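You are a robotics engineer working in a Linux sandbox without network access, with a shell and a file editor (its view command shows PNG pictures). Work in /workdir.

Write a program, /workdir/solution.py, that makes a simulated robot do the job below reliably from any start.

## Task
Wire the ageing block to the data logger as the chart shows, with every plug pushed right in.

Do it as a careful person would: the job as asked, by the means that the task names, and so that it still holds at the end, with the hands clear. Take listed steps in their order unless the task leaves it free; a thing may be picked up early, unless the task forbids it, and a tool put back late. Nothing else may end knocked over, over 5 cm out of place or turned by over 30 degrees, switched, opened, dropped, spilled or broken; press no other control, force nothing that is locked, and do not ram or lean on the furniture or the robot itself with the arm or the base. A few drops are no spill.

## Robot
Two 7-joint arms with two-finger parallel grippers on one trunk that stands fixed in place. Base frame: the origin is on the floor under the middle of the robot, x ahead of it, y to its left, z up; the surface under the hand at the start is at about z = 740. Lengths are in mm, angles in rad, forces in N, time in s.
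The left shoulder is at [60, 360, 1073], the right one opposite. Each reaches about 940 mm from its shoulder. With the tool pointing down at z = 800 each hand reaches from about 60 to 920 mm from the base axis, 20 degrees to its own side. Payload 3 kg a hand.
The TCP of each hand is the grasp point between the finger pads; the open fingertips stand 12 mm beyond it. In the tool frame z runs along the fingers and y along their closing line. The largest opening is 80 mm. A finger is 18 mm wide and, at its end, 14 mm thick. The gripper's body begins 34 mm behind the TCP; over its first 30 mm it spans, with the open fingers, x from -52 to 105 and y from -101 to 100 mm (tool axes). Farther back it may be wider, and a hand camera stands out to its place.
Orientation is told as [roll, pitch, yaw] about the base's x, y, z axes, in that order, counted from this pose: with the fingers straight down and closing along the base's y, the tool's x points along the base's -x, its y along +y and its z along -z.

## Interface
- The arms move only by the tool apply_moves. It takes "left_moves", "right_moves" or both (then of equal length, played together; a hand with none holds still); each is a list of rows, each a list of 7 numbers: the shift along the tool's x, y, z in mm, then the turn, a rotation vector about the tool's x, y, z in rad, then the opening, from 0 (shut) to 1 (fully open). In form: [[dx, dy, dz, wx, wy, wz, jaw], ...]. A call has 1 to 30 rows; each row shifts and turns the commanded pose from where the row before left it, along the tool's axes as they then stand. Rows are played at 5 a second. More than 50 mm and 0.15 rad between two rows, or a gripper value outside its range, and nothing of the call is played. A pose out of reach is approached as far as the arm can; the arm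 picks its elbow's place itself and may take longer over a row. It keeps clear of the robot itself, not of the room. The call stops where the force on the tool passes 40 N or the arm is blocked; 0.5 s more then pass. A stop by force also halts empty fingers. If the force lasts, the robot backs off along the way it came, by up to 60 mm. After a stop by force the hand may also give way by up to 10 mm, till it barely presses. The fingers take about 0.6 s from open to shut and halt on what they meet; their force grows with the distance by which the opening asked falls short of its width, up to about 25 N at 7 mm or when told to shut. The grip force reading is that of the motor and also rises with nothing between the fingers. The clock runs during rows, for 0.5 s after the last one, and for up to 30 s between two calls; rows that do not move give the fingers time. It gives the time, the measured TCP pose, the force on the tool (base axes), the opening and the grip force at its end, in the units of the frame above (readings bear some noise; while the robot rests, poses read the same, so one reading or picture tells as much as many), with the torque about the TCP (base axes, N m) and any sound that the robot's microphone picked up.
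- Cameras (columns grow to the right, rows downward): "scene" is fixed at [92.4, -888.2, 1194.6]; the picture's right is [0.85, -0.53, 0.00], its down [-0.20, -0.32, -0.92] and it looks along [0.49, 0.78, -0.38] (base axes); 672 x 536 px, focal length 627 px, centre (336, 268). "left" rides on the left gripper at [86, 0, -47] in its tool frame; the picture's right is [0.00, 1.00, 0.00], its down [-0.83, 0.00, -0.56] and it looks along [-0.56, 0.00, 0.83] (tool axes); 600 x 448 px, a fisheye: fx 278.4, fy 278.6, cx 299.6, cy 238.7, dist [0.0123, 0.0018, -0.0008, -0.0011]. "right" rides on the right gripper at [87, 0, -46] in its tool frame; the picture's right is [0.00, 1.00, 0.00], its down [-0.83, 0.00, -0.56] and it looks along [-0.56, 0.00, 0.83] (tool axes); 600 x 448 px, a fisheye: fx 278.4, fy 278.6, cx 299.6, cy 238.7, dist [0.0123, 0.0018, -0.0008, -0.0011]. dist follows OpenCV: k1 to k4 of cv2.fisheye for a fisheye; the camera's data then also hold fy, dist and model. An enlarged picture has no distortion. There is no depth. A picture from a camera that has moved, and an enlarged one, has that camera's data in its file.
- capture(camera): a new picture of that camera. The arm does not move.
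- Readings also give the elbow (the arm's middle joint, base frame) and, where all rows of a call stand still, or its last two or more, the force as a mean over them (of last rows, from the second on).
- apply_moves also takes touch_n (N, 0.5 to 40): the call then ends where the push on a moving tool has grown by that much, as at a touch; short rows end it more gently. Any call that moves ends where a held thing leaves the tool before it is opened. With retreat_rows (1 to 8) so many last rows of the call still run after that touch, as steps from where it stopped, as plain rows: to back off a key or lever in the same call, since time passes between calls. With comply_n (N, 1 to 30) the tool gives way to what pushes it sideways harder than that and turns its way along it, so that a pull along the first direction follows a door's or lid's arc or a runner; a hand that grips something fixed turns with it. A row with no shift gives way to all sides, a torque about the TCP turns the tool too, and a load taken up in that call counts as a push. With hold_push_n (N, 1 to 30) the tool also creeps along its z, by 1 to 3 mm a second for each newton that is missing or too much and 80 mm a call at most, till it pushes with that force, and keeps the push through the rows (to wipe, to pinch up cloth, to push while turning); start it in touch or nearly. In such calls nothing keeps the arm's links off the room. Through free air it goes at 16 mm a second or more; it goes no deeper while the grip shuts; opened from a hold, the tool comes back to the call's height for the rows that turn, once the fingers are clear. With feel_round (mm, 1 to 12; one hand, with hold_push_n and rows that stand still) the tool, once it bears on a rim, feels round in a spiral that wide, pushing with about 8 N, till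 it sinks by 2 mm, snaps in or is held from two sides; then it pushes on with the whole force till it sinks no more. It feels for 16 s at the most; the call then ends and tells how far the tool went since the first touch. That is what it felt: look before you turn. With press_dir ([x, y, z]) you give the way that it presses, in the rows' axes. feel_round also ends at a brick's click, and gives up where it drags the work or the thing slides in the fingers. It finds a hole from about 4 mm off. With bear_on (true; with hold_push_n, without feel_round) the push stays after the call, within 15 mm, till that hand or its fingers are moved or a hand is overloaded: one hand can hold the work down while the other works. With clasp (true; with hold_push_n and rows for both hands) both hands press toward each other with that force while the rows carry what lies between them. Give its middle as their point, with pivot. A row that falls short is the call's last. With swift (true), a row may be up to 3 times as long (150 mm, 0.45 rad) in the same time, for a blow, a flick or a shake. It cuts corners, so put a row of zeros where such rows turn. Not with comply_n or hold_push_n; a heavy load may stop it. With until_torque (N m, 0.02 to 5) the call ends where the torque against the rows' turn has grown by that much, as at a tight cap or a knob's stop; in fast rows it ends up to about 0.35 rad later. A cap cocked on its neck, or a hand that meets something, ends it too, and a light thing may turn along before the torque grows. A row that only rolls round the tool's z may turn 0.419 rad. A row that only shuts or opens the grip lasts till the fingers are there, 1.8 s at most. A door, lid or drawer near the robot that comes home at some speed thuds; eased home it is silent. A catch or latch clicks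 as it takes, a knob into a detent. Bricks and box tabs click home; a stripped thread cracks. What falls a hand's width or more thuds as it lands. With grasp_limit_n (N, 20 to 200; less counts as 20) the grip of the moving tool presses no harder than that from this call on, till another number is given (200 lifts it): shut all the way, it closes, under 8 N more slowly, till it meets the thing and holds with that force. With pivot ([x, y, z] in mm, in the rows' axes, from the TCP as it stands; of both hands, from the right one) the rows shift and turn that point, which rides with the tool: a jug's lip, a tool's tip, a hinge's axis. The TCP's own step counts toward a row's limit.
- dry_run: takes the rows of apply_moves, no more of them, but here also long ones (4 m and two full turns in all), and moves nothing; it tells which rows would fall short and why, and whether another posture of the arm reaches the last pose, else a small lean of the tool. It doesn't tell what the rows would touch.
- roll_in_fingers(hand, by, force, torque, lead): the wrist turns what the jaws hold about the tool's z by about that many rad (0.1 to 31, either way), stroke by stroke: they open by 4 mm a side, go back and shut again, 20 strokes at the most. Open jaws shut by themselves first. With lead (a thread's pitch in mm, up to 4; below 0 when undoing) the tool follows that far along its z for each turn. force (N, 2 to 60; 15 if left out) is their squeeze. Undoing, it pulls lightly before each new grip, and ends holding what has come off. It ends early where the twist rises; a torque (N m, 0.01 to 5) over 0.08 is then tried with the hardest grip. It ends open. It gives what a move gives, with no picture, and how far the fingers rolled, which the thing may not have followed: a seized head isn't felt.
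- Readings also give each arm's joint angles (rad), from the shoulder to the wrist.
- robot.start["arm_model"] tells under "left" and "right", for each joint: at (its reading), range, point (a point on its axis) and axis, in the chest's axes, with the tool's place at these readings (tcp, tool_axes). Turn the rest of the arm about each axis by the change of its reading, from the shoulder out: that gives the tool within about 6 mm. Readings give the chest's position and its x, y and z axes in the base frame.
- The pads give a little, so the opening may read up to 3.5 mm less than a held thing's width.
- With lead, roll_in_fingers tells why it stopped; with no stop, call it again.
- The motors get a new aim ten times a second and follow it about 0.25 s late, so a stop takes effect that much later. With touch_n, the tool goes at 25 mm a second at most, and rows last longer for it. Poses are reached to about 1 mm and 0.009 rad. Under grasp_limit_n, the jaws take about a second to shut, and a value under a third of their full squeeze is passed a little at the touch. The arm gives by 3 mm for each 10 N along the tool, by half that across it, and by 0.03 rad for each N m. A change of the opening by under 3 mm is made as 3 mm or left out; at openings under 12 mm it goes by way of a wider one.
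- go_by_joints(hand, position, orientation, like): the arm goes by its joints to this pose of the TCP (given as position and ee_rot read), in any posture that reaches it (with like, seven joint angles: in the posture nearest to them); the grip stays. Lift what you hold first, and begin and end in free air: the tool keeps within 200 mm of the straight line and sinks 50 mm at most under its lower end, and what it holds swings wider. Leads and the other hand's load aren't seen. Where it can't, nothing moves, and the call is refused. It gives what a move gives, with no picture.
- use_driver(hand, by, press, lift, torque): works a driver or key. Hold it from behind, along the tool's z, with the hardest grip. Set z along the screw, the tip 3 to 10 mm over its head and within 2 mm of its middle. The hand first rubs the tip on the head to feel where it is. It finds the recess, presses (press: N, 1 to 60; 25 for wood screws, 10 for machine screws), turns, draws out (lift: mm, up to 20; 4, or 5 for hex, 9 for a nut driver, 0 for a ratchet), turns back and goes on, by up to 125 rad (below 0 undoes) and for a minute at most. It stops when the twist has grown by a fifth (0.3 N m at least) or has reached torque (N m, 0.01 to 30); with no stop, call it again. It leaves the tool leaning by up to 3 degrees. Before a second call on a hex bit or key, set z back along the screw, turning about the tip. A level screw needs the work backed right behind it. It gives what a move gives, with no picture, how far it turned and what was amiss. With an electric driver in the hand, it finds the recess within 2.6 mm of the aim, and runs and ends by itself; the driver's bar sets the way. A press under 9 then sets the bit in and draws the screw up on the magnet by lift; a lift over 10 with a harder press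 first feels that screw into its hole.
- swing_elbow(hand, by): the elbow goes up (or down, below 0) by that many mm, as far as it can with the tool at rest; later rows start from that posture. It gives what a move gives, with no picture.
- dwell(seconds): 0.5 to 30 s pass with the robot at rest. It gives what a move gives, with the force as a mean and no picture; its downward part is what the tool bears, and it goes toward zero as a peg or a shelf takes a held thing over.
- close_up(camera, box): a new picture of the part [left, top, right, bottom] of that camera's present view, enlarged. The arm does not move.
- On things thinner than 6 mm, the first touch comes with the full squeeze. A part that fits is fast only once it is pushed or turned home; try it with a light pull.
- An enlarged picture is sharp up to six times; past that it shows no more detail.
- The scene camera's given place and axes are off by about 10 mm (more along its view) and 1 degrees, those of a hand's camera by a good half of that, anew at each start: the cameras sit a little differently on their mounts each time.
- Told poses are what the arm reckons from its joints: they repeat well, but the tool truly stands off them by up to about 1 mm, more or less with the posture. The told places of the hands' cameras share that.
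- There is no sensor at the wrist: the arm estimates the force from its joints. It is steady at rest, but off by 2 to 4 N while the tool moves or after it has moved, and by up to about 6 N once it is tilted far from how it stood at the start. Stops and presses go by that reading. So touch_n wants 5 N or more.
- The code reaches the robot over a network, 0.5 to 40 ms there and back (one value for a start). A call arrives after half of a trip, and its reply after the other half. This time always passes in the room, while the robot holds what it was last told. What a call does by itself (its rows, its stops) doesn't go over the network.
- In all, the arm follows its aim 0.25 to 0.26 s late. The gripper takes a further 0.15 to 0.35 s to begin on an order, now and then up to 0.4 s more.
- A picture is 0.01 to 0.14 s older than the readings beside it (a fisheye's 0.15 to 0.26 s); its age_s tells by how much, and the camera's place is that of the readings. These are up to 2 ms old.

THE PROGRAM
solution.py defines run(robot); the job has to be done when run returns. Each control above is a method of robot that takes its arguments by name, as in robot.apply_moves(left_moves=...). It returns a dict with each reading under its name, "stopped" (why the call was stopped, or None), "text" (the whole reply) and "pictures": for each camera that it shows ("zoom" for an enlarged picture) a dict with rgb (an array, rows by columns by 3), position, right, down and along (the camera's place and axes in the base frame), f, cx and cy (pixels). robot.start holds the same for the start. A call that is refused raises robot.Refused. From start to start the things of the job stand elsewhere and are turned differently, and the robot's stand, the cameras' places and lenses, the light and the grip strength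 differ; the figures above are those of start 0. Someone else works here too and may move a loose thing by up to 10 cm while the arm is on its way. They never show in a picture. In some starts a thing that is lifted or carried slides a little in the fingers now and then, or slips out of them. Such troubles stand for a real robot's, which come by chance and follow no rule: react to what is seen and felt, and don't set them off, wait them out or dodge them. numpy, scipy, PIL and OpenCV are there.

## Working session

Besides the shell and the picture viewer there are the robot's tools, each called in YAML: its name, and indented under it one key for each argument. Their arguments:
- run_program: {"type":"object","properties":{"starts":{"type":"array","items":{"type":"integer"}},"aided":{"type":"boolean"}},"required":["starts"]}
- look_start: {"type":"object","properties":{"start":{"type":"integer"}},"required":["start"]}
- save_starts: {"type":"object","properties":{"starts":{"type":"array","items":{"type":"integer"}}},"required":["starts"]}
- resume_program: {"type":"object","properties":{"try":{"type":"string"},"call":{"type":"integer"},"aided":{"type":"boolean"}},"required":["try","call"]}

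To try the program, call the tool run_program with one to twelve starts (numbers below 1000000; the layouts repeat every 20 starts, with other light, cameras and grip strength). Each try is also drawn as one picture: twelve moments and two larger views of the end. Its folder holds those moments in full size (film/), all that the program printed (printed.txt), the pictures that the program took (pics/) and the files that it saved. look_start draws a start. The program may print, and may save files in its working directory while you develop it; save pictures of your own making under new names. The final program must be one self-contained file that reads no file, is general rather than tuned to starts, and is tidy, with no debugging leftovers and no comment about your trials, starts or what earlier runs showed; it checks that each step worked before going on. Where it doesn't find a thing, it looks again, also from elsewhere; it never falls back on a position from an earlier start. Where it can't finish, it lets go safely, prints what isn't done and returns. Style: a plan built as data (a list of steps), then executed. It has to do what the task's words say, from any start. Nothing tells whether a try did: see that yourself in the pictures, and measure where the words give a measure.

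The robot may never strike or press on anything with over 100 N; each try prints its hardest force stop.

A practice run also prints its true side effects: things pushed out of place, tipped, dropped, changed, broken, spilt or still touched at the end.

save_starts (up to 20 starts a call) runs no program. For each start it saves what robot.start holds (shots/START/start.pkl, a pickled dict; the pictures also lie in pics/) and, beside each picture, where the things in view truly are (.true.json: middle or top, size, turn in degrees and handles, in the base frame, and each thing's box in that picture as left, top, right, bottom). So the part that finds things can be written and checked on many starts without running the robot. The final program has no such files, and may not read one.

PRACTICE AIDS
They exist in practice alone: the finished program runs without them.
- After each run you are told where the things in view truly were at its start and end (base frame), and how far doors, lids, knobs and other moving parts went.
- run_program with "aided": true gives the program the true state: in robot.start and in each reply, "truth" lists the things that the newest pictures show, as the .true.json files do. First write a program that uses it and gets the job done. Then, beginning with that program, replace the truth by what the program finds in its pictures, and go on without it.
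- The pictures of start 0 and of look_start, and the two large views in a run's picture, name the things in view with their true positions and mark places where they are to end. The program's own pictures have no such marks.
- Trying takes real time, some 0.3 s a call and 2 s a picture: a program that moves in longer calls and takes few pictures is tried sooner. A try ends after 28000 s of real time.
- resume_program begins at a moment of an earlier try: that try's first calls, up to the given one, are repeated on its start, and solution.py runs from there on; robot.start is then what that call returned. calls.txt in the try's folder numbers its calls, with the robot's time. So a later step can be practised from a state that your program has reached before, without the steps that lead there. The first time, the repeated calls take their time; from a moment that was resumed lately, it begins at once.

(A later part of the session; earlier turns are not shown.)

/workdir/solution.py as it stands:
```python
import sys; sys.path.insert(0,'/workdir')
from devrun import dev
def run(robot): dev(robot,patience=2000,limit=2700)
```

```bash
cd /workdir && sed -n 1020,1480p core.py
```

```text
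            if None not in found:
                for box in found:
                    self.remember(box)
                return view
        raise Trouble(f"the {' or the '.join(box.name for box in boxes)} was not found")

    def find_pads(self, hand):
        for _ in range(len(self.pad_places)):
            x, y, lean = self.pad_places[0]
            self.pad_places.rotate(-1)
            view = self.look_from(hand, Pose(at_height((x, y * hand.side), 260), 0, lean), opening=FULL_OPENING)
            pads = pad_corners(view, hand.width)
            if pads:
                mount, _, _ = fit_mount(view, pads, [], [])
                if np.linalg.norm(mount[:3]) < 45 and np.linalg.norm(mount[3:6]) < np.radians(3):
                    hand.mount = mount
                    return view, pads
        raise Trouble(f"the {hand.name} camera does not show the finger pads")

    def calibrate(self, name):
        """Work out how a hand's camera sits, from its own pads and from both socket rows."""
        hand = self.hands[name]
        pad_view, pads = self.find_pads(hand)
        hand.shade = table_shade(pad_view)
        views = [self.find_boxes(hand, self.boxes)]
        between = (self.block.middle + self.logger.middle) / 2
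        poses = [Pose(at_height(between - [50, 0, 0], 190), -25 * hand.side, 8), *map(self.facing, self.boxes)]
        views += [self.look_from(hand, pose) for pose in poses]
        boxes = [replace(box, face=None) for box in self.boxes]
        for reach in (12.0, 4.0):
            views = [view.remounted(hand.mount) for view in views]
            seen = [(view, [sightings(box, view, reach) for box in boxes]) for view in views]
            hand.mount, boxes, error = fit_mount(pad_view, pads, seen, boxes)
        if error > 0.8:
            raise Trouble(f"the {name} camera's pictures disagree by {error:.1f} mm")
        for box, view in zip(boxes, views[-2:]):
            view = view.remounted(hand.mount)
            box = refine_box(box, view, least=5)
            if box is None:
                raise Trouble("a socket row was not where it had just been seen")
            box.learn_face(view)
            self.remember(box)

    def study_chart(self):
        hand = self.hands["right"]
        near = (self.block.centre + self.logger.centre) / 2 + [220, 0, 0]
        for back, side, height in ((470, 0, 310), (520, -80, 290), (420, 80, 340)):
            stand = at_height((max(near[0] - back, 400), near[1] + side), height)
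            view = self.look_from(hand, Pose(stand, 0, 55), box=[130, 100, 470, 354])
            self.chart = find_chart(view, near)
            self.wiring = self.chart and read_chart(self.chart, view, self.boxes)
            if self.wiring:
                print("chart:", *(f"{cell}-{colour}-{channel}" for colour, (cell, channel) in self.wiring.items()))
                return
        raise Trouble("the chart could not be read")

    def note_boxes(self, view, wanted):
        """Bring the boxes' places up to date from a picture; returns the wanted one as seen, or None."""
        found = refine_box(wanted, view) or search_box(wanted, view)
        if found:
            self.remember(found)
        return found

    def relocate(self, hand, box):
        if not self.note_boxes(self.look_from(hand, self.facing(box)), box):
            self.find_boxes(hand, [box])

    def overhead(self, hand, point, height):
        """A pose from which the hand's camera looks down on a point from `height`; None if there is none."""
        for back in (0.2, 0.45, 0.7, 1.0):
            pose = Pose(np.zeros(3), 0.0, np.degrees(np.arctan(back)) - 26)
            pose = pose.shifted(at_height(point, height) - [back * height, 0, 0] - pose.axes @ [87, 0, -46])
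            if hand.fitted(pose) and self.clearance([pose], FULL_OPENING) > 20 and self.manages(hand, pose):
                return pose
        return None

    def hand_for(self, point):
        return self.hands["left" if point[1] > 0 else "right"]

    def map_round(self, point):
        """A map of the table round a point; None if no camera gets there."""
        hand = self.hand_for(point)
        pose = self.overhead(hand, point, 300.0)
        if pose is None:
            return None
        view = self.look_from(hand, pose, opening=FULL_OPENING)
        return TableMap(view, hand.shade, self.obstacles() + hand.fingers(), 380)

    @property
    def forecourt(self):
        """The middle of the free table in front of the boxes."""
        return (self.block.middle + self.logger.middle) / 2 - [130, 0, 0]

    def lookouts(self):
        """Points to look down on, which between them cover the table."""
        return [self.forecourt + [forward, left, 0] for forward, left in (
            (100, 370), (100, -370), (0, 0), (300, 330), (300, -330), (-40, 200), (-40, -200), (100, 560), (100, -560))]

    def survey_leads(self):
        for point in self.lookouts():
            table = self.map_round(point)
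            for colour in self.wiring if table else ():
                plugs = table.plugs(colour)
                if len(plugs) > len(self.lying.get(colour, ())):
                    self.lying[colour] = plugs
            if self.lying.keys() == self.wiring.keys():
                return

    def find_plugs(self, colour):
        """(map, plugs): a lead's loose plugs, seen from close above; there may be none."""
        points = [plug.centre for plug in self.lying.get(colour, ())] + self.lookouts()
        for _ in range(len(points) + 6):
            table = self.map_round(points.pop(0)) if points else None
            plugs = table.plugs(colour) if table else []
            near = [plug for plug in plugs if np.linalg.norm((plug.centre - table.view.position)[:2]) < 260]
            if near:
                self.lying[colour] = plugs
                return table, near
            points[:0] = [plug.centre for plug in plugs[:1]]
        return None, []


# ---------------------------------------------------------------- getting hold of a plug

GRIP_HEIGHT = 16.2      # of the TCP over the face that a plug lies on
GRIP_OPENING, PINCH_OPENING, PASS_OPENING = 29.0, 16.0, 44.0
HOVER = 85.0
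PULL_HEIGHT = 26.0      # pinching fingers pass over loose plugs
PINCH_LITTER = 24       # square mm; among other cords a pinch misses, or hooks one of them
CARRY_HEIGHT = 125.0    # a held plug passes over the logger
CORD_SPAN = 400.0       # how far a plug may be taken from the other one's socket
MEETING_HEIGHT = 200.0
MEETING_REACH = 480.0   # the hands need this much room before the trunk to meet


@dataclass
class Grip:
    """A way to hold a plug from above.  The default one, on a flat plug, is the one for plugging in."""
    hand: Hand
    about: float = 0.0      # the hand's yaw from the plug's heading
    lean: float = 20.0
    forward: float = -7.0   # the TCP from the middle of the plug's body
    skew: float = 0.0       # by how much the shutting fingers turn the plug

    @property
    def opening(self):
        return GRIP_OPENING + 0.45 * abs(self.skew)

    @property
    def squared(self):
        return replace(self, skew=0.0)

    def pose(self, plug, roll=0.0):
        up = -tool_axes(plug.heading, 0.0, roll)[:, 2]
        position = plug.centre + self.forward * ahead(plug.heading) + (GRIP_HEIGHT - plug.half[2]) * up
        return Pose(position, plug.heading + self.about + self.skew, self.lean, -roll if self.about else roll)

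    def on(self, plug):
        """The hand's pose; None if it is out of reach."""
        return self.hand.fitted(self.pose(plug))


def nose_grips(hand):
    """Grips on the broad faces of a plug's front, which leave its sides free for the other hand."""
    return [Grip(hand, 0.0, -20.0, 16.0), Grip(hand, 180.0, 20.0, 16.0)]


def carrying_grips(hand):
    """The square grips, then those that get at a plug by a wall: at one end, leaning far and askew."""
    square = [Grip(hand, 0.0, 0.0, 0.0), Grip(hand), Grip(hand, 180.0, 0.0, 0.0), Grip(hand, 180.0, 20.0, 7.0)]
    return square + [Grip(hand, about, 28.0, forward, skew) for skew in (0, 12, -12, 22, -22, 32, -32)
                     for about, forward in ((180.0, 18.0), (0.0, -12.0))]


def holds_plug(hand, on_side=False):
    """Whether the shut fingers stand as far apart as a plug is broad."""
    return abs(hand.width + 0.7 - (PLUG_HEIGHT if on_side else PLUG_WIDTH)) < 1.4


def trailed(plug, length, start, end):
    """Where a plug comes to lie when its cord, held `length` from it, is drawn from `start` to `end`."""
    def following(point, leader, slack):
        way = at_height(point, 0) - at_height(leader, 0)
        return point - way * max(0.0, 1.0 - slack / (np.linalg.norm(way) + 1e-9))

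    back = PLUG_LENGTH / 2 + RELIEF_LENGTH
    centre, tail = plug.centre, plug.point(-back)
    for point in np.linspace(start, end, 12):
        tail = following(tail, point, length - back)
        centre = following(centre, tail, back)
    return Plug(plug.colour, centre, bearing(centre - tail)).lying()


class Fetcher(Bench):
    """The skills that get a plug off the table into a hand."""

    def __init__(self, robot):
        super().__init__(robot)
        self.held = None        # (grip, the plug as it was picked up) while a hand holds one
        self.snags = []         # places on the table where a grip has failed
        self.felt = None        # a plug that the fingers found to lie otherwise than it looked
        self.goes = 0           # how often the present plug has been gone for

    def fetch(self, colour, socket, placers):
        """Get a plug of this colour into the first of the grips `placers` that can take it to the socket."""
        seat = self.seat(socket, gap=-8)
        for _ in range(6):
            table, plugs = self.find_plugs(colour)
            if not plugs:
                self.reel_in(colour)
                continue
            plugs = sorted(map(self.as_felt, plugs), key=lambda plug: np.linalg.norm(plug.centre - seat.centre))
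            allowed, self.goes = 16 + 25 * self.goes, self.goes + 1
            plugs_free = [plug for plug in plugs if not self.snagged(plug.centre)]
            for placer, plug in product(placers, plugs_free):
                for grip in nose_grips(self.other(placer.hand)) if plug.on_side else [placer]:
                    if (self.in_the_way(table, grip, plug) < allowed and self.can_take(grip, plug, 4.0)
                            and self.can_bring(grip, plug, self.meeting(plug) if plug.on_side else seat)):
                        self.pick(grip, plug)
                        if plug.on_side:
                            self.hand_over(placer)
                        return
            if not self.relay(table, plugs_free, placers[0]):
                self.draw_out(plugs, placers[0])
        raise Trouble(f"no {colour} plug could be brought within reach")

    def as_felt(self, plug):
        known = self.felt and np.linalg.norm((plug.centre - self.felt.centre)[:2]) < 12
        return plug.lying(self.felt.on_side) if known else plug

    @staticmethod
    def in_the_way(table, grip, plug):
        """The area of cords where the fingers come down beside a plug; infinite if anything bulkier lies there."""
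        pose, free = grip.pose(plug), table.empty | table.taken_by(plug)
        anything, bulky = (
            table.outside(layer, pose.position + 9 * pose.axes[:, 2], pose.yaw, 26, grip.opening + 31)
            for layer in (free, ~reshaped(~free, -8)))
        return anything if bulky < 12 else np.inf

    def snagged(self, point):
        return any(np.linalg.norm((point - snag)[:2]) < 8 for snag in self.snags)

    def can_take(self, grip, plug, margin):
        """Whether a hand reaches a plug on the table and has room there."""
        pose = grip.on(plug)
        return bool(pose and grip.hand.fitted(pose.at(CARRY_HEIGHT))
                    and self.clearance([pose, pose.shifted(40 * UP)], grip.opening) > margin)

    def can_bring(self, grip, plug, place):
        start, end = grip.on(plug), grip.squared.on(place)
        return bool(end) and self.manages(grip.hand, start.shifted(HOVER * UP), start, *self.haul(start, end), end)

    def tethered(self, colour, point, slack=0.0):
        """Whether a point is too far from the socket that holds the lead's other plug."""
        return any(np.linalg.norm(point - self.seat(socket).centre) > CORD_SPAN - slack
                   for socket, held in self.plugged.items() if held == colour)

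    def pick(self, grip, plug):
        """Look at the plug once more from just above it, then take it."""
        hand = grip.hand
        view = self.look_from(hand, grip.on(plug).shifted(HOVER * UP), opening=grip.opening)
        seen, contrast = fit_plug(view, likeness(view.rgb / hand.shade, plug.colour), plug, (3, 3, 0, 5, 0))
        pose = grip.on(seen)
        self.snags.append(plug.centre)
        if contrast < 0.15 or pose is None:
            raise Trouble(f"the {plug.colour} plug is no longer where it was seen")
        hand.move(pose.shifted(25 * UP), stride=15)
        hand.feel(pose, stride=5, touch_n=7, settle=1)
        if hand.tool[0][2] > pose.position[2] + 3.5:
            raise Trouble(f"the fingers met something above the {plug.colour} plug")
        hand.set_opening(0)
        if not (hand.width > PLUG_HEIGHT - 2 if grip.skew else holds_plug(hand, plug.on_side)):
            width = hand.width
            if holds_plug(hand, not plug.on_side) and not self.felt:
                self.felt = seen.lying(not plug.on_side)
                self.snags.pop()
            hand.set_opening(max(GRIP_OPENING, width + 4))
            raise Trouble(f"the fingers shut to {width:.0f} mm, not as on the {plug.colour} plug that was seen")
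        self.snags.pop()
        self.held, self.felt = (grip.squared, seen), None
        self.lying[plug.colour] = [other for other in self.lying[plug.colour]
                                   if np.linalg.norm(other.centre - plug.centre) > 15]
        if grip.skew:   # the wall may have kept it from turning
            hand.move(pose.shifted(2 * UP - 12 * ahead(pose.yaw)), stride=6, settle=1)

    def haul(self, start, end):
        """The stations that take a held plug from one pose to over another, round the front of the boxes."""
        start, end = start.at(CARRY_HEIGHT), end.at(CARRY_HEIGHT)
        lane = min(box.middle[0] for box in self.boxes) - 130
        back, over = (pose.shifted([min(0.0, lane - pose.position[0]), 0, 0]) for pose in (start, end))
        for route in ([start, end], [start, back, end]):
            poses = [pose for here, there in zip(route, route[1:]) for pose in here.steps_to(there, 20)]
            if self.clearance([pose.shifted(25 * (ahead(pose.yaw) - UP)) for pose in poses], PLUG_WIDTH) > 5:
                return route
        return [start, back, over, end]

    def carry(self, place):
        """Bring the held plug to over a place."""
        grip, plug = self.held
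        if grip.on(place) is None:
            raise Trouble(f"the {grip.hand.name} hand does not reach where the {plug.colour} plug is to go")
        grip.hand.move(*self.haul(grip.hand.pose, grip.on(place)), stride=25, settle=2)
        if grip.hand.width < PLUG_HEIGHT - 3:
            raise Trouble(f"the {plug.colour} plug has left the fingers")

    @staticmethod
    def lay_down(hand, pose):
        """Let go on the table, and open wide on the way up so that no cord stays caught between the fingers."""
        hand.feel(pose.shifted(25 * UP), stride=15)
        hand.feel(pose, stride=5, touch_n=7)
        hand.set_opening(max(hand.width + 9, 26))
        hand.move(hand.pose.shifted(50 * UP), stride=20)
        hand.move(hand.pose.shifted(30 * UP), opening=FULL_OPENING, settle=3)

    def put_down(self, spot):
        grip, plug = self.held
        spot = spot.lying(plug.on_side)
        self.lying[spot.colour].insert(0, spot)
        self.carry(spot)
        self.held = None
        self.lay_down(grip.hand, grip.on(spot).shifted(UP))

    def relay(self, table, plugs, taker):
        """Move a plug, held any way round, to a bare spot where `taker` works; tells whether that could be done."""
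        grips = [grip for pair in zip(*map(carrying_grips, (taker.hand, self.other(taker.hand)))) for grip in pair]
        holds = [(self.in_the_way(table, grip, plug) + 3 * rank, grip, plug)
                 for (rank, grip), plug in product(enumerate(grips), plugs) if self.can_take(grip, plug, 2.5)]
        holds = sorted((hold for hold in holds if hold[0] < np.inf), key=lambda hold: hold[0])[:8]
        table = holds and self.map_round(self.forecourt)
        if not table:
            return False
        spots = [Plug(plugs[0].colour, self.forecourt + [forward, left, 0], heading).lying()
                 for forward, left, heading in product(range(-90, 91, 18), range(-340, 341, 20), (-30, 0, 30))]
        spots.sort(key=lambda spot: 4 * table.outside(table.bare, spot.centre, spot.heading, 64, 68)
                   + table.outside(table.bare, spot.centre, spot.heading, 110, 100)
                   + 4 * abs(spot.heading) + np.linalg.norm(spot.centre - plugs[0].centre))
        spots = list(islice((spot for spot in spots if not self.tethered(spot.colour, spot.centre)
                             and self.can_take(taker, spot, 20.0)), 150))
        for _, grip, plug in holds:
            turners = nose_grips(self.other(taker.hand)) if plug.on_side else [taker]
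            for spot in islice((spot for spot in spots if self.can_take(grip.squared, spot, 10.0)
                                and any(self.can_take(turner, spot, 10.0) for turner in turners)), 3):
                if self.can_bring(grip, plug, spot) and (grip.hand is taker.hand or self.can_bring(taker, spot, spot)):
                    self.pick(grip, plug)
                    self.put_down(spot)
                    return True
        return False

    # ------------------------------------------------------------ from hand to hand

    def meeting(self, plug):
        """The place in the air where both hands take hold of a plug."""
        x, y, _ = self.forecourt
        return replace(plug, centre=at_height((max(x, MEETING_REACH), y), MEETING_HEIGHT), heading=0.0)

    def at_meeting(self, grip, plug):
        """A hand's pose there.  Each is rolled to its own side, so that the two stand at right angles."""
        return replace(grip.pose(self.meeting(plug), -45.0 * grip.hand.side), yaw=-grip.about * grip.hand.side)

    @staticmethod
    def aside(hand, pose):
        """A station between a hand's home and its pose at the meeting place."""
        return replace(pose.shifted([0, 260 * hand.side, 80]), roll=pose.roll / 2)

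    def join(self, taker):
        """Bring the held plug to the meeting place, where the other hand takes hold of it too."""
        giver, plug = self.held
        self.carry(replace(plug, centre=self.forecourt, heading=0.0))
        giver.hand.move(giver.on(self.meeting(plug)), self.at_meeting(giver, plug), stride=25)
        pose = self.at_meeting(taker, replace(plug, on_side=not plug.on_side))
        taker.hand.move(self.aside(taker.hand, pose), pose.backed(80), pose.backed(35), opening=PASS_OPENING)
        stopped = taker.hand.feel(pose, stride=5, touch_n=9, settle=1)
        if not stopped:
            taker.hand.set_opening(0)
        if stopped or not PLUG_HEIGHT - 2 < taker.hand.width < PLUG_WIDTH + 2:
            self.part(taker.hand)
            raise Trouble(f"the {taker.hand.name} hand did not get hold of the {plug.colour} plug in the other one")

    def part(self, leaver):
        """One hand lets go at the meeting place and leaves; the other one rights itself."""
        leaver.set_opening(PASS_OPENING)
        pose = leaver.pose
        leaver.move(pose.backed(80), stride=20)
        leaver.move(self.aside(leaver, pose), leaver.home)
        leaver.unwind()
        keeper = self.other(leaver)
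        keeper.move(replace(keeper.pose, roll=0.0))

    def hand_over(self, taker):
        """A plug that lay on its side is flat in the hand that takes it from the side."""
        giver, plug = self.held
        self.join(taker)
        self.held = taker, Plug(plug.colour, self.forecourt, 0.0).lying()
        self.part(giver.hand)
        self.check_hold()

    def level(self):
        """The other hand squares the plug by its broad faces while the fingers take a new hold."""
        hand = self.held[0].hand
        self.join(nose_grips(self.other(hand))[0])
        hand.set_opening(GRIP_OPENING)
        hand.set_opening(0)
        self.part(self.other(hand))
        self.check_hold()

    def check_hold(self):
        grip, plug = self.held
        if not holds_plug(grip.hand):
            raise Trouble(f"the {plug.colour} plug does not lie square in the {grip.hand.name} hand")

    # ------------------------------------------------------------ by the cord

    def pinches(self, table, course):
        """(cost, hand, pose, length of cord up to the plug, its heading there) for places to pinch a cord."""
        free = table.bare | table.under(course)
        for index in range(3, len(course), 2):
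            (point, heading), length = course[index], 32 + 6 * index
            for hand in self.hands.values() if not self.snagged(point) else ():
                for skew, about, lean in product((0, -25, 25, -45, 45), (0, 180), (0, 20)):
                    pose = hand.fitted(Pose(at_height(point, 13.5 + lean / 10), heading + skew + about, lean))
                    if pose and self.clearance([pose, pose.shifted(40 * UP)], PINCH_OPENING) > 5:
                        litter = table.outside(free, point, pose.yaw, 24, PINCH_OPENING + 30)
                        if litter <= PINCH_LITTER:
                            yield abs(skew) + 2 * litter, hand, pose, length, heading
                        break

    def awkwardness(self, table, free, spot, taker):
        """How badly a plug would lie at a spot."""
        room = min(30.0, self.clearance([taker.pose(spot)], GRIP_OPENING))
        reach = 0 if taker.on(spot) else 40 if Grip(self.other(taker.hand)).on(spot) else 100
        return (5 * (30 - room) + reach + table.outside(free, spot.centre, spot.heading, 60, 70) / 6
                + table.outside(table.top, spot.centre - [50, 0, 0], 0, 100, 100) / 15)

    def can_pull_to(self, hand, end):
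        fitted = hand.fitted(end)
        return fitted and abs(fitted.yaw - end.yaw) < 1 and end.position[0] > 260 and self.clearance([end], 0) > 4

    def pulls(self, table, plug, taker):
        """(cost, hand, stations, spot): for the best few pinches, the straight pulls that do most good."""
        course = table.cord(plug)[:50]
        free = table.bare | table.taken_by(plug) | table.under(course[:40])

        def rated(cost, hand, pinch, length, heading):
            for turn in range(-150, 181, 30):
                for distance in range(40, 281, 30):
                    end = pinch.at(PULL_HEIGHT).shifted(-distance * ahead(heading + turn))
                    if not self.can_pull_to(hand, end) or self.tethered(plug.colour, end.position, length - 40):
                        break
                    spot = trailed(plug, length, pinch.position, end.position)
                    if np.linalg.norm(spot.centre - plug.centre) > 25:
                        effort = cost + 0.3 * length + 0.4 * (distance + abs(turn))
                        yield (effort + self.awkwardness(table, free, spot, taker),
                               hand, [pinch, pinch.at(PULL_HEIGHT), end], spot)

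        pinches = sorted(self.pinches(table, course), key=lambda pinch: pinch[0] + 0.3 * pinch[3])
        best = (sorted(rated(*pinch), key=lambda pull: pull[0])[:2] for pinch in pinches)
        return [pull for pulls in islice(filter(None, best), 8) for pull in pulls]

    def rakes(self, table, plug, taker):
        """(cost, hand, stations, spot): strokes of the shut fingers that draw a plug along by its side or its pins."""
        free = table.bare | table.taken_by(plug)
```

```bash
cd /workdir && sed -n 1480,1945p core.py
```

```text
        free = table.bare | table.taken_by(plug)
        passable = ~reshaped(~(free | table.hidden), -8)
        starts = [(plug.point(-8) + (22 + abs(skew) / 5) * ahead(plug.heading + side + skew), side + skew, abs(skew))
                  for side, skew in product((90, -90), range(-30, 31, 10))]
        starts += [(plug.point(44) + left * leftward(plug.heading), 0, 20) for left in (-6, 0, 6)]
        for hand, (point, turn, cost), distance in product(self.hands.values(), starts, (70, 100)):
            way = ahead(plug.heading + turn)
            start = hand.fitted(Pose(at_height(point, 20), plug.heading + turn, 20))
            if start and not self.snagged(start.position) and self.clearance([start, start.shifted(40 * UP)], 0) > 2:
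                end, spot = start.shifted(-distance * way), replace(plug, centre=plug.centre - (distance - 7) * way)
                if self.can_pull_to(hand, end) and not self.tethered(plug.colour, spot.centre):
                    litter = (table.outside(free | table.hidden, start.position + 4 * way, start.yaw, 22, 32)
                              + table.outside(passable, (plug.centre + spot.centre) / 2, start.yaw, distance, 20))
                    yield (120 + cost + litter / 2 + 0.4 * distance + self.awkwardness(table, free, spot, taker),
                           hand, [start, end], spot)

    def draw_out(self, plugs, taker):
        """Bring a plug that the hands cannot get at toward the open."""
        table = self.map_round(plugs[0].centre - [70, 0, 0])
        ways = [(*way, skill) for plug in plugs if table
                for planner, skill in ((self.pulls, self.pull), (self.rakes, self.rake))
                for way in planner(table, plug, taker)]
        for _, hand, stations, spot, skill in sorted(ways, key=lambda way: way[0]):
            if skill(hand, *stations):
                self.lying[spot.colour] = [spot]
                return
        self.snags.clear()
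        raise Trouble(f"the {plugs[0].colour} lead lies where the hands get at neither plug nor cord")

    def reel_in(self, colour):
        """Follow a lead from its socket to where it goes out of sight, and draw that part before the boxes."""
        seats = [self.seat(socket, colour) for socket, held in self.plugged.items() if held == colour]
        table = seats and self.map_round(seats[0].centre - [140, 0, 0])
        course = table.cord(seats[0]) if table else []
        pulls = []
        for cost, hand, pinch, length, _ in self.pinches(table, course) if course else ():
            for forward, left in product(range(-20, 61, 20), range(-400, 401, 25)):
                end = replace(pinch, position=at_height(self.forecourt + [forward, left, 0], 60))
                x, y, _ = end.position - pinch.position
                gain, span = max(x, -x / 2) + 0.3 * abs(y), np.linalg.norm(end.position - seats[0].centre)
                if length > 6 * len(course) - 90 and gain > 50 and span < length - 25:
                    pulls.append((cost / 4 - gain, hand, pinch, end))
        for _, hand, pinch, end in sorted(pulls, key=lambda pull: pull[0])[:60]:
            if self.can_pull_to(hand, end.at(17)) and self.pull(hand, pinch, pinch.at(60).shifted([20, 0, 0]), end):
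                return
        raise Trouble(f"no loose {colour} plug was found")

    def reach_down(self, hand, opening, start, *stations):
        """Bring the fingers down to the table for a stroke; tells whether the arm can make that stroke."""
        if not self.manages(hand, start.shifted(HOVER * UP), start, *stations):
            return False
        self.snags.append(start.position)
        self.travel(hand, start.shifted(HOVER * UP), opening=opening)
        hand.move(start.shifted(20 * UP), stride=12)
        hand.feel(start, stride=5, touch_n=7)
        return True

    def pull(self, hand, pinch, *stations):
        """Pinch a cord and take it through some stations; tells whether the arm could do that."""
        if not self.reach_down(hand, PINCH_OPENING, pinch, *stations):
            return False
        hand.set_opening(0)
        if hand.width > 1.0:
            hand.feel(*stations, stride=15, touch_n=9)
        self.lay_down(hand, hand.pose.at(17))
        return True

    def rake(self, hand, start, end):
        if not self.reach_down(hand, 0, start, end):
            return False
        if hand.tool[0][2] < start.position[2] + 3:
            hand.feel(end, stride=15, touch_n=9)
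        hand.move(hand.pose.shifted(10 * ahead(start.yaw) + 5 * UP), hand.pose.shifted(HOVER * UP), stride=20)
        return True


# ---------------------------------------------------------------- plugging in

RELEASE_OPENING = 27.0
HOLD_FORCE = 28.0
SEATED_GAP = 2.5        # a plug that is seen farther from the face is not right in
STRAY_LIMIT = 47.0      # how far from its place the logger may be left
PUSH_LIMIT = 32.0       # and how far it may be pushed away from the robot
LEAST_ROOM = 1.5        # between the palm and the other box
HAND_GAP = 15.0         # between the two arms

# A plug jams when it is over 2 degrees askew, and its cord tends to tip it nose up in the fingers.
# It is offered with each of these changes of lean, and squared up by the other hand at each None.
LEANS = [1.0, None, 1.0, -2.0, None, 1.0]


class Wirer(Fetcher):
    """The skills that get a plug into its socket."""

    def __init__(self, robot):
        super().__init__(robot)
        self.proud = {}         # socket: how far its plug stands out
        self.logger_start = None    # where it stood when a hand first went to it

    def unfinished(self):
        """(colour, socket) for each plug that is not known to be right in."""
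        return [(colour, socket) for colour, sockets in self.wiring.items() for socket in sockets
                if socket not in self.plugged or socket in self.proud]

    def connect(self, colour, socket):
        if socket in self.proud:
            self.inspect()
        if (colour, socket) not in self.unfinished():
            return
        self.make_room(socket)
        if socket in self.proud:
            self.retake(socket)
        else:
            self.fetch(colour, socket, self.placers(socket))
        self.insert(socket)
        self.goes, self.snags = 0, []
        if socket in self.proud:
            raise Trouble(f"the {colour} plug sticks short of home")

    def placers(self, socket):
        """The grips that reach a socket.  At the logger, the first leaves the other hand room to hold it."""
        if socket in self.block.sockets:
            first = self.hand_for(self.seat(socket).centre)
        else:
            first = self.hands["left" if self.logger.sockets.index(socket) < 3 else "right"]
        grips = [grip for grip in (Grip(first), Grip(self.other(first))) if grip.on(self.seat(socket, gap=-8))]
        if not grips:
            raise Trouble(f"neither hand reaches socket {socket}")
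        return grips

    def retake(self, socket):
        """Take a new hold of a plug that stands proud, and push it on."""
        grip, colour = self.placers(socket)[0], self.plugged[socket]
        hand = grip.hand
        self.relocate(hand, self.box_of(socket))
        pose = grip.on(self.seat(socket, gap=self.proud[socket]))
        if pose is None:
            raise Trouble(f"the hand no longer gets to socket {socket}")
        self.travel(hand, pose.at(CARRY_HEIGHT), opening=RELEASE_OPENING)
        hand.move(pose.shifted(25 * UP), stride=15)
        hand.move(pose, stride=5, touch_n=9)
        hand.set_opening(0)
        if not holds_plug(hand):
            raise Trouble(f"the fingers did not get hold of the plug at socket {socket}")
        del self.plugged[socket], self.proud[socket]
        self.held = grip, Plug(colour, self.forecourt, 0.0).lying()
        self.press(socket, entered=True)

    def elbow_room(self, logger, sockets):
        """For each socket, the gap between the other box and a hand that has pushed a plug home there."""
        boxes, grip = ((self.block, logger), (logger, self.block)), Grip(self.hands["left"])
        return np.array([least_gap(grip.pose(box.seat(socket)).solids(0)[:1], other.solids()[:1])
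                         for socket in sockets for box, other in boxes if socket in box.sockets])

    def make_room(self, socket):
        """The hand is wider than a socket row's margin, so the other box must not stand too proud."""
        waiting = [socket] + [other for box in self.boxes for other in box.sockets if other not in self.plugged]
        weights = np.r_[6.0, np.full(len(waiting) - 1, 1.0)]

        def cost(logger):
            lack = np.maximum([[8.0], [13.0]] - self.elbow_room(logger, waiting), 0)
            return [1.0, 0.5] @ lack @ weights + self.strayed(logger) ** 2 / 80

        for enough in np.linspace(6.0, LEAST_ROOM, 10):
            if self.elbow_room(self.logger, [socket])[0] > enough or not self.nudge(cost):
                break
        if self.elbow_room(self.logger, [socket])[0] < LEAST_ROOM:
            raise Trouble(f"there is no room for the hand at socket {socket}")

    def strayed(self, logger):
        """How far the logger is from its first place; a degree of turn counts as 2 mm."""
        start = self.logger_start or self.logger
        return np.linalg.norm([np.linalg.norm(logger.centre - start.centre), 2.0 * (logger.heading - start.heading)], 4)

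    def restore_logger(self):
        for _ in range(6):
            if self.strayed(self.logger) < STRAY_LIMIT - 7 or not self.nudge(self.strayed):
                break
        if self.strayed(self.logger) > STRAY_LIMIT:
            raise Trouble("the logger is not back in its place")

    def strokes(self, cost):
        """(cost afterwards, hand, side, left, length) for the strokes that the logger could be given.

        None of them takes it so near the block that the fingers no longer get in between, or far toward the chart.
        """
        def room(logger):
            return np.array([*(least_gap(logger.solids(), thing.solids()) for thing in (self.block, self.chart)),
                             self.logger_start.centre[0] - logger.centre[0]])

        for side, left in [*product((0, 180), range(-80, 81, 20)), *product((90, -90), range(-45, 46, 15))]:
            hand = next((hand for hand in (self.hands["right"], self.hands["left"])
                         if self.stroke_for(hand, side, left, 24)), None)
            logger = self.logger
            least = np.minimum(room(logger) - 1, [26.0 if side == 90 else 4.0, 4.0, -PUSH_LIMIT])
            for length in range(4, 100, 4) if hand else ():
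                logger = logger.pushed(side, left, 4)
                if (room(logger) < least).any():
                    break
                yield cost(logger) + 0.05 * length, hand, side, left, length

    def stroke_for(self, hand, *stroke):
        """(start, end) of a stroke that this hand reaches and has room for; None if it can't make it."""
        for start, end in self.logger.stroke_poses(hand, *stroke):
            if hand.fitted(start.at(SAFE_HEIGHT)) and hand.fitted(end) and self.clearance([start], 0) > 1:
                return start, end
        return None

    def nudge(self, cost):
        """Give the logger the stroke of the shut fingers that lowers `cost` most; tells whether any does."""
        self.relocate(self.hands["right"], self.logger)
        self.logger_start = self.logger_start or self.logger
        best = min(self.strokes(cost), key=lambda stroke: stroke[0], default=None)
        if best is None or best[0] > cost(self.logger) - 1:
            return False
        _, hand, side, left, length = best
        start, end = next(filter(None, (self.stroke_for(hand, side, left, min(length, most)) for most in (32, 24))))
        self.travel(hand, start.at(SAFE_HEIGHT), opening=0)
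        hand.move(start, stride=10, touch_n=12)
        hand.feel(end, stride=4)
        hand.unlock()
        eased = replace(hand.pose, position=hand.tool[0] - 4 * ahead(self.logger.heading + side))
        hand.move(eased, eased.at(SAFE_HEIGHT), stride=20)
        self.relocate(hand, self.logger)
        return True

    def holds(self, hand, socket):
        """Routes to poses in which a hand's open fingers bear on the logger's lid beside the other hand, best first."""
        logger, placer = self.logger, self.other(hand)
        forward, left = ahead(logger.heading), leftward(logger.heading)
        line = (logger.socket(socket) - logger.middle) @ left
        taken = placer.solids(Grip(placer).pose(logger.seat(socket, gap=5)), PLUG_WIDTH)
        obstacles = self.obstacles()
        choices = sorted(product(range(-80, 81, 20), (-48, -40, -30, -15, 0, 15, 30), (0, -25, 25), range(0, 360, 15)),
                         key=lambda hold: abs(hold[0] - line) + 1.5 * abs(hold[1]) + abs(hold[2]) / 5)
        for side, lean, depth, yaw in choices:
            tips = 47 * np.abs(leftward(yaw))
            pose = hand.fitted(Pose(at_height(logger.centre + depth * forward + side * left, BOX_HEIGHT + 14),
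                                    logger.heading + yaw, lean))
            if pose is None or abs(depth) + tips[0] > 48 or abs(side) + tips[1] > 93:
                continue
            over = pose.shifted(35 * UP)
            route = [over.shifted(hand.side * 220 * left + 30 * UP), over, pose]
            if (hand.fitted(over) and least_gap(hand.solids(pose, FULL_OPENING), taken) > HAND_GAP
                    and least_gap(pose.solids(FULL_OPENING)[:4], obstacles) > 5
                    and all(least_gap(hand.solids(step, FULL_OPENING), taken) > HAND_GAP
                            and least_gap(step.solids(FULL_OPENING), obstacles) > 5
                            for step in hand.path(route[:2], 40, 30))):
                yield route

    def hold_logger(self, hand, socket):
        """Press the logger down with one hand; returns that hand's way back, or None if it has no room."""
        for aside, over, pose in islice(self.holds(hand, socket), 12):
            if hand.manages([aside, over, pose]):
                hand.move(aside, over, pose.shifted(10 * UP), opening=FULL_OPENING)
                hand.feel(pose.shifted(-6 * UP), stride=3, touch_n=8)
                hand.bear_down(HOLD_FORCE)
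                return [over, aside, hand.home]
        return None

    def insert(self, socket):
        for lean in LEANS:
            if not self.held:
                return
            if lean is None:
                self.level()
            else:
                self.offer(socket, lean)
        if self.held:
            raise Trouble(f"the {self.held[1].colour} plug did not go into socket {socket}")

    def sight(self, hand, box):
        """See exactly where a box is, past the plug in the hand."""
        start = hand.pose
        for left, rise in ((0, 22), (45, 30), (-45, 30), (0, 0), (0, 55)):
            hand.move(start.shifted(left * leftward(box.heading) + rise * UP), stride=25, settle=2)
            if self.note_boxes(hand.look(), box):
                return
        raise Trouble(f"the {box.name} is not where it was")

    def offer(self, socket, lean):
        """Bring the held plug up to its socket and have one go at pushing it home."""
        grip, _ = self.held
        self.carry(self.seat(socket, gap=60))
        self.sight(grip.hand, self.box_of(socket))
        home, way = grip.on(self.seat(socket)), ahead(self.box_of(socket).heading)
        if home is None or self.elbow_room(self.logger, [socket])[0] < LEAST_ROOM - 1:
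            raise Trouble(f"the hand no longer gets to socket {socket}")
        gate = replace(home, lean=home.lean + lean).shifted(-38 * way)
        grip.hand.move(gate.at(CARRY_HEIGHT), gate.shifted(15 * UP), gate, gate.shifted(16 * way), stride=10, settle=1)
        self.press(socket)

    def press(self, socket, entered=False):
        """Push the held plug home.  It is let go if it snaps in or sticks, and drawn back if it doesn't."""
        grip, plug = self.held
        hand, helper, way = grip.hand, self.other(grip.hand), ahead(self.box_of(socket).heading)
        way_back = None
        if socket in self.logger.sockets:
            self.logger_start = self.logger_start or self.logger
            way_back = self.hold_logger(helper, socket)
        if not entered:
            hand.feel_for_hole(way)
            gap = (grip.pose(self.seat(socket)).position - hand.tool[0]) @ way
            entered = gap < 8 or gap < PIN_LENGTH and "sank" in (hand.reply["stopped"] or "")
        snapped = entered and self.push_home(hand, way)
        if snapped or self.sticks(hand, way):
            self.plugged[socket], self.held = plug.colour, None
            if not snapped:
                self.proud[socket] = 2 * SEATED_GAP
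            self.let_go(hand, way)
        else:
            hand.move(hand.pose.shifted(-16 * way), stride=8)
        if way_back:
            helper.move(*way_back)
            helper.unwind()

    @staticmethod
    def push_home(hand, way):
        """Short pushes from where the pins have entered, till the plug snaps in or something else gives way."""
        start = hand.pose
        for depth in (10.5, 13, 16):
            if (hand.heard("snap") or (hand.tool[0] - start.position) @ way > 9
                    or hand.feel(start.shifted(depth * way), stride=20, settle=1)):
                break
        return hand.heard("snap")

    @staticmethod
    def sticks(hand, way):
        """Whether the socket holds the plug against a short pull."""
        hand.move(hand.eased(way).shifted(-14 * way), stride=5, settle=2)
        return hand.reading("force") @ way > 10

    @staticmethod
    def let_go(hand, way):
        hand.move(hand.eased(way), settle=1)
        hand.set_opening(RELEASE_OPENING)
        hand.move(hand.pose.shifted(40 * UP - 8 * way), stride=12)

    def gaps(self, box, back, lean):
        """For the sockets of a box in which the right plug is seen: how far it stands out."""
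        hand = self.hand_for(box.middle)
        pose = Pose(at_height(box.middle - back * ahead(box.heading), 160), box.heading, lean)
        view = self.look_from(hand, pose, opening=FULL_OPENING)
        if not self.note_boxes(view, box):
            self.relocate(hand, box)
            return {}
        gaps = {}
        for socket in set(box.sockets) & set(self.plugged):
            seat = self.seat(socket, self.plugged[socket])
            plug, contrast = fit_plug(view, likeness(view.rgb / hand.shade, seat.colour),
                                      self.seat(socket, seat.colour, 4), (6, 0.5, 0.2, 1, 1))
            if contrast > 0.12:
                gaps[socket] = (seat.centre - plug.centre) @ seat.axes[:, 0]
        return gaps

    def inspect(self):
        """Look along both socket rows; a plug that is in doubt is looked at from elsewhere too."""
        for sockets in (self.block.sockets, self.logger.sockets):
            gaps = {socket: np.inf for socket in sockets if socket in self.plugged}
            for back, lean in ((70, 15), (40, 0), (100, 25)):
                if any(gap > SEATED_GAP for gap in gaps.values()):
                    for socket, gap in self.gaps(self.box_of(sockets[0]), back, lean).items():
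                        gaps[socket] = min(gaps[socket], gap)
            for socket, gap in gaps.items():
                self.proud.pop(socket, None)
                if gap == np.inf:
                    print(f"the {self.plugged.pop(socket)} plug is no longer in socket {socket}")
                elif gap > SEATED_GAP:
                    print(f"the plug in socket {socket} stands out by {gap:.0f} mm")
                    self.proud[socket] = gap

    def recover(self):
        """Put back whatever a hand still holds, bring both hands clear and see where the logger is."""
        holder = self.held and self.held[0].hand
        if holder and holder.width < PLUG_HEIGHT - 3:
            self.held = holder = None
        for hand in self.hands.values():
            hand.unlock()
            if hand is not holder:
                if hand.opening == 0 and hand.width > 1.0:
                    hand.set_opening(hand.width + 6)
                hand.feel(hand.pose.at(max(SAFE_HEIGHT, hand.pose.position[2] - TABLE)), stride=15)
                self.park(hand)
        if holder:
            holder.feel(replace(holder.pose.shifted(-20 * ahead(holder.pose.yaw)), roll=0.0), stride=10)
            self.put_down(self.held[1])
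        if self.wiring:
            self.relocate(self.hands["right"], self.logger)

    def withdraw(self):
        """Bring the hands clear; a plug that could not be put back is set down where it is."""
        if self.held:
            hand, self.held = self.held[0].hand, None
            hand.feel(hand.pose.at(GRIP_HEIGHT), stride=10, touch_n=7)
            hand.set_opening(hand.width + 9)
        for hand in self.hands.values():
            self.park(hand)


# ---------------------------------------------------------------- the plan

SURVEY = [("calibrate", "left"), ("calibrate", "right"), ("study_chart",), ("survey_leads",)]
CHECKS = [("restore_logger",), ("inspect",)]
REMEDIES = [("recover",), ("recover",), ("withdraw",)]
ROUNDS, TRIES = 4, 3
PATIENCE = 3000.0       # seconds after which no further plug is begun


def wiring_steps(bench):
    """The leads nearest the boxes go first, each to the nearer box first.

    A lead that lies crosswise goes first to the box behind its plugs, or its bend would swing off the table.
    """
    def order(connection):
        colour, socket = connection
        plug, *_ = bench.lying.get(colour) or [Plug(colour, bench.forecourt + [0, 999, 0], 0.0)]
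        way = bench.seat(socket).centre - plug.centre
        return (abs(plug.centre[1] - bench.forecourt[1]), colour,
                way @ ahead(plug.heading) if abs(plug.heading) > 50 else np.linalg.norm(way))

    return [("connect", *connection) for connection in sorted(bench.unfinished(), key=order)]


def works(bench, step):
    name, *arguments = step
    try:
        getattr(bench, name)(*arguments)
        return True
    except (Trouble, bench.refusal) as trouble:
        print(f"{' '.join(step)}: {trouble}")
        return False


def attempt(bench, step):
    """Carry out one step, tidying up after each failure; tells whether it worked."""
    for _ in range(TRIES):
        if works(bench, step):
            return True
        for remedy in REMEDIES:
            if works(bench, remedy):
                break
    return False


def wire(bench):
    """Go through the plan till every plug is seen to be in; returns what is left undone."""
    for step in SURVEY:
        if not attempt(bench, step):
            return [f"nothing is wired, as the step '{' '.join(step)}' failed"]
    for _ in range(ROUNDS):
        for step in wiring_steps(bench):
            if bench.clock < PATIENCE:
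                attempt(bench, step)
        undone = [f"the step '{step[0]}' failed" for step in CHECKS if not attempt(bench, step)]
        undone += [f"the {colour} plug is not right in socket {socket}" for colour, socket in bench.unfinished()]
        if not undone or bench.clock > PATIENCE:
            break
    return undone


def run(robot):
    bench = Wirer(robot)
    undone = wire(bench)
    if not attempt(bench, ("withdraw",)):
        undone.append("the hands are not clear")
    print("not done: " + "; ".join(undone) if undone else "done: every plug snapped in and is seen in its socket")
```

```bash
cd /workdir && cp solution.py dev_stub.py && cp core.py solution.py && grep -n "open(\|import \|/workdir" solution.py | head -20 && python -c "import ast;ast.parse(open('solution.py').read());print('ok')"
```

```text
6:from collections import deque
7:from dataclasses import dataclass, replace
8:from itertools import islice, product
10:import cv2
11:import numpy as np
12:from scipy.optimize import least_squares
13:from scipy.spatial.transform import Rotation
ok
```

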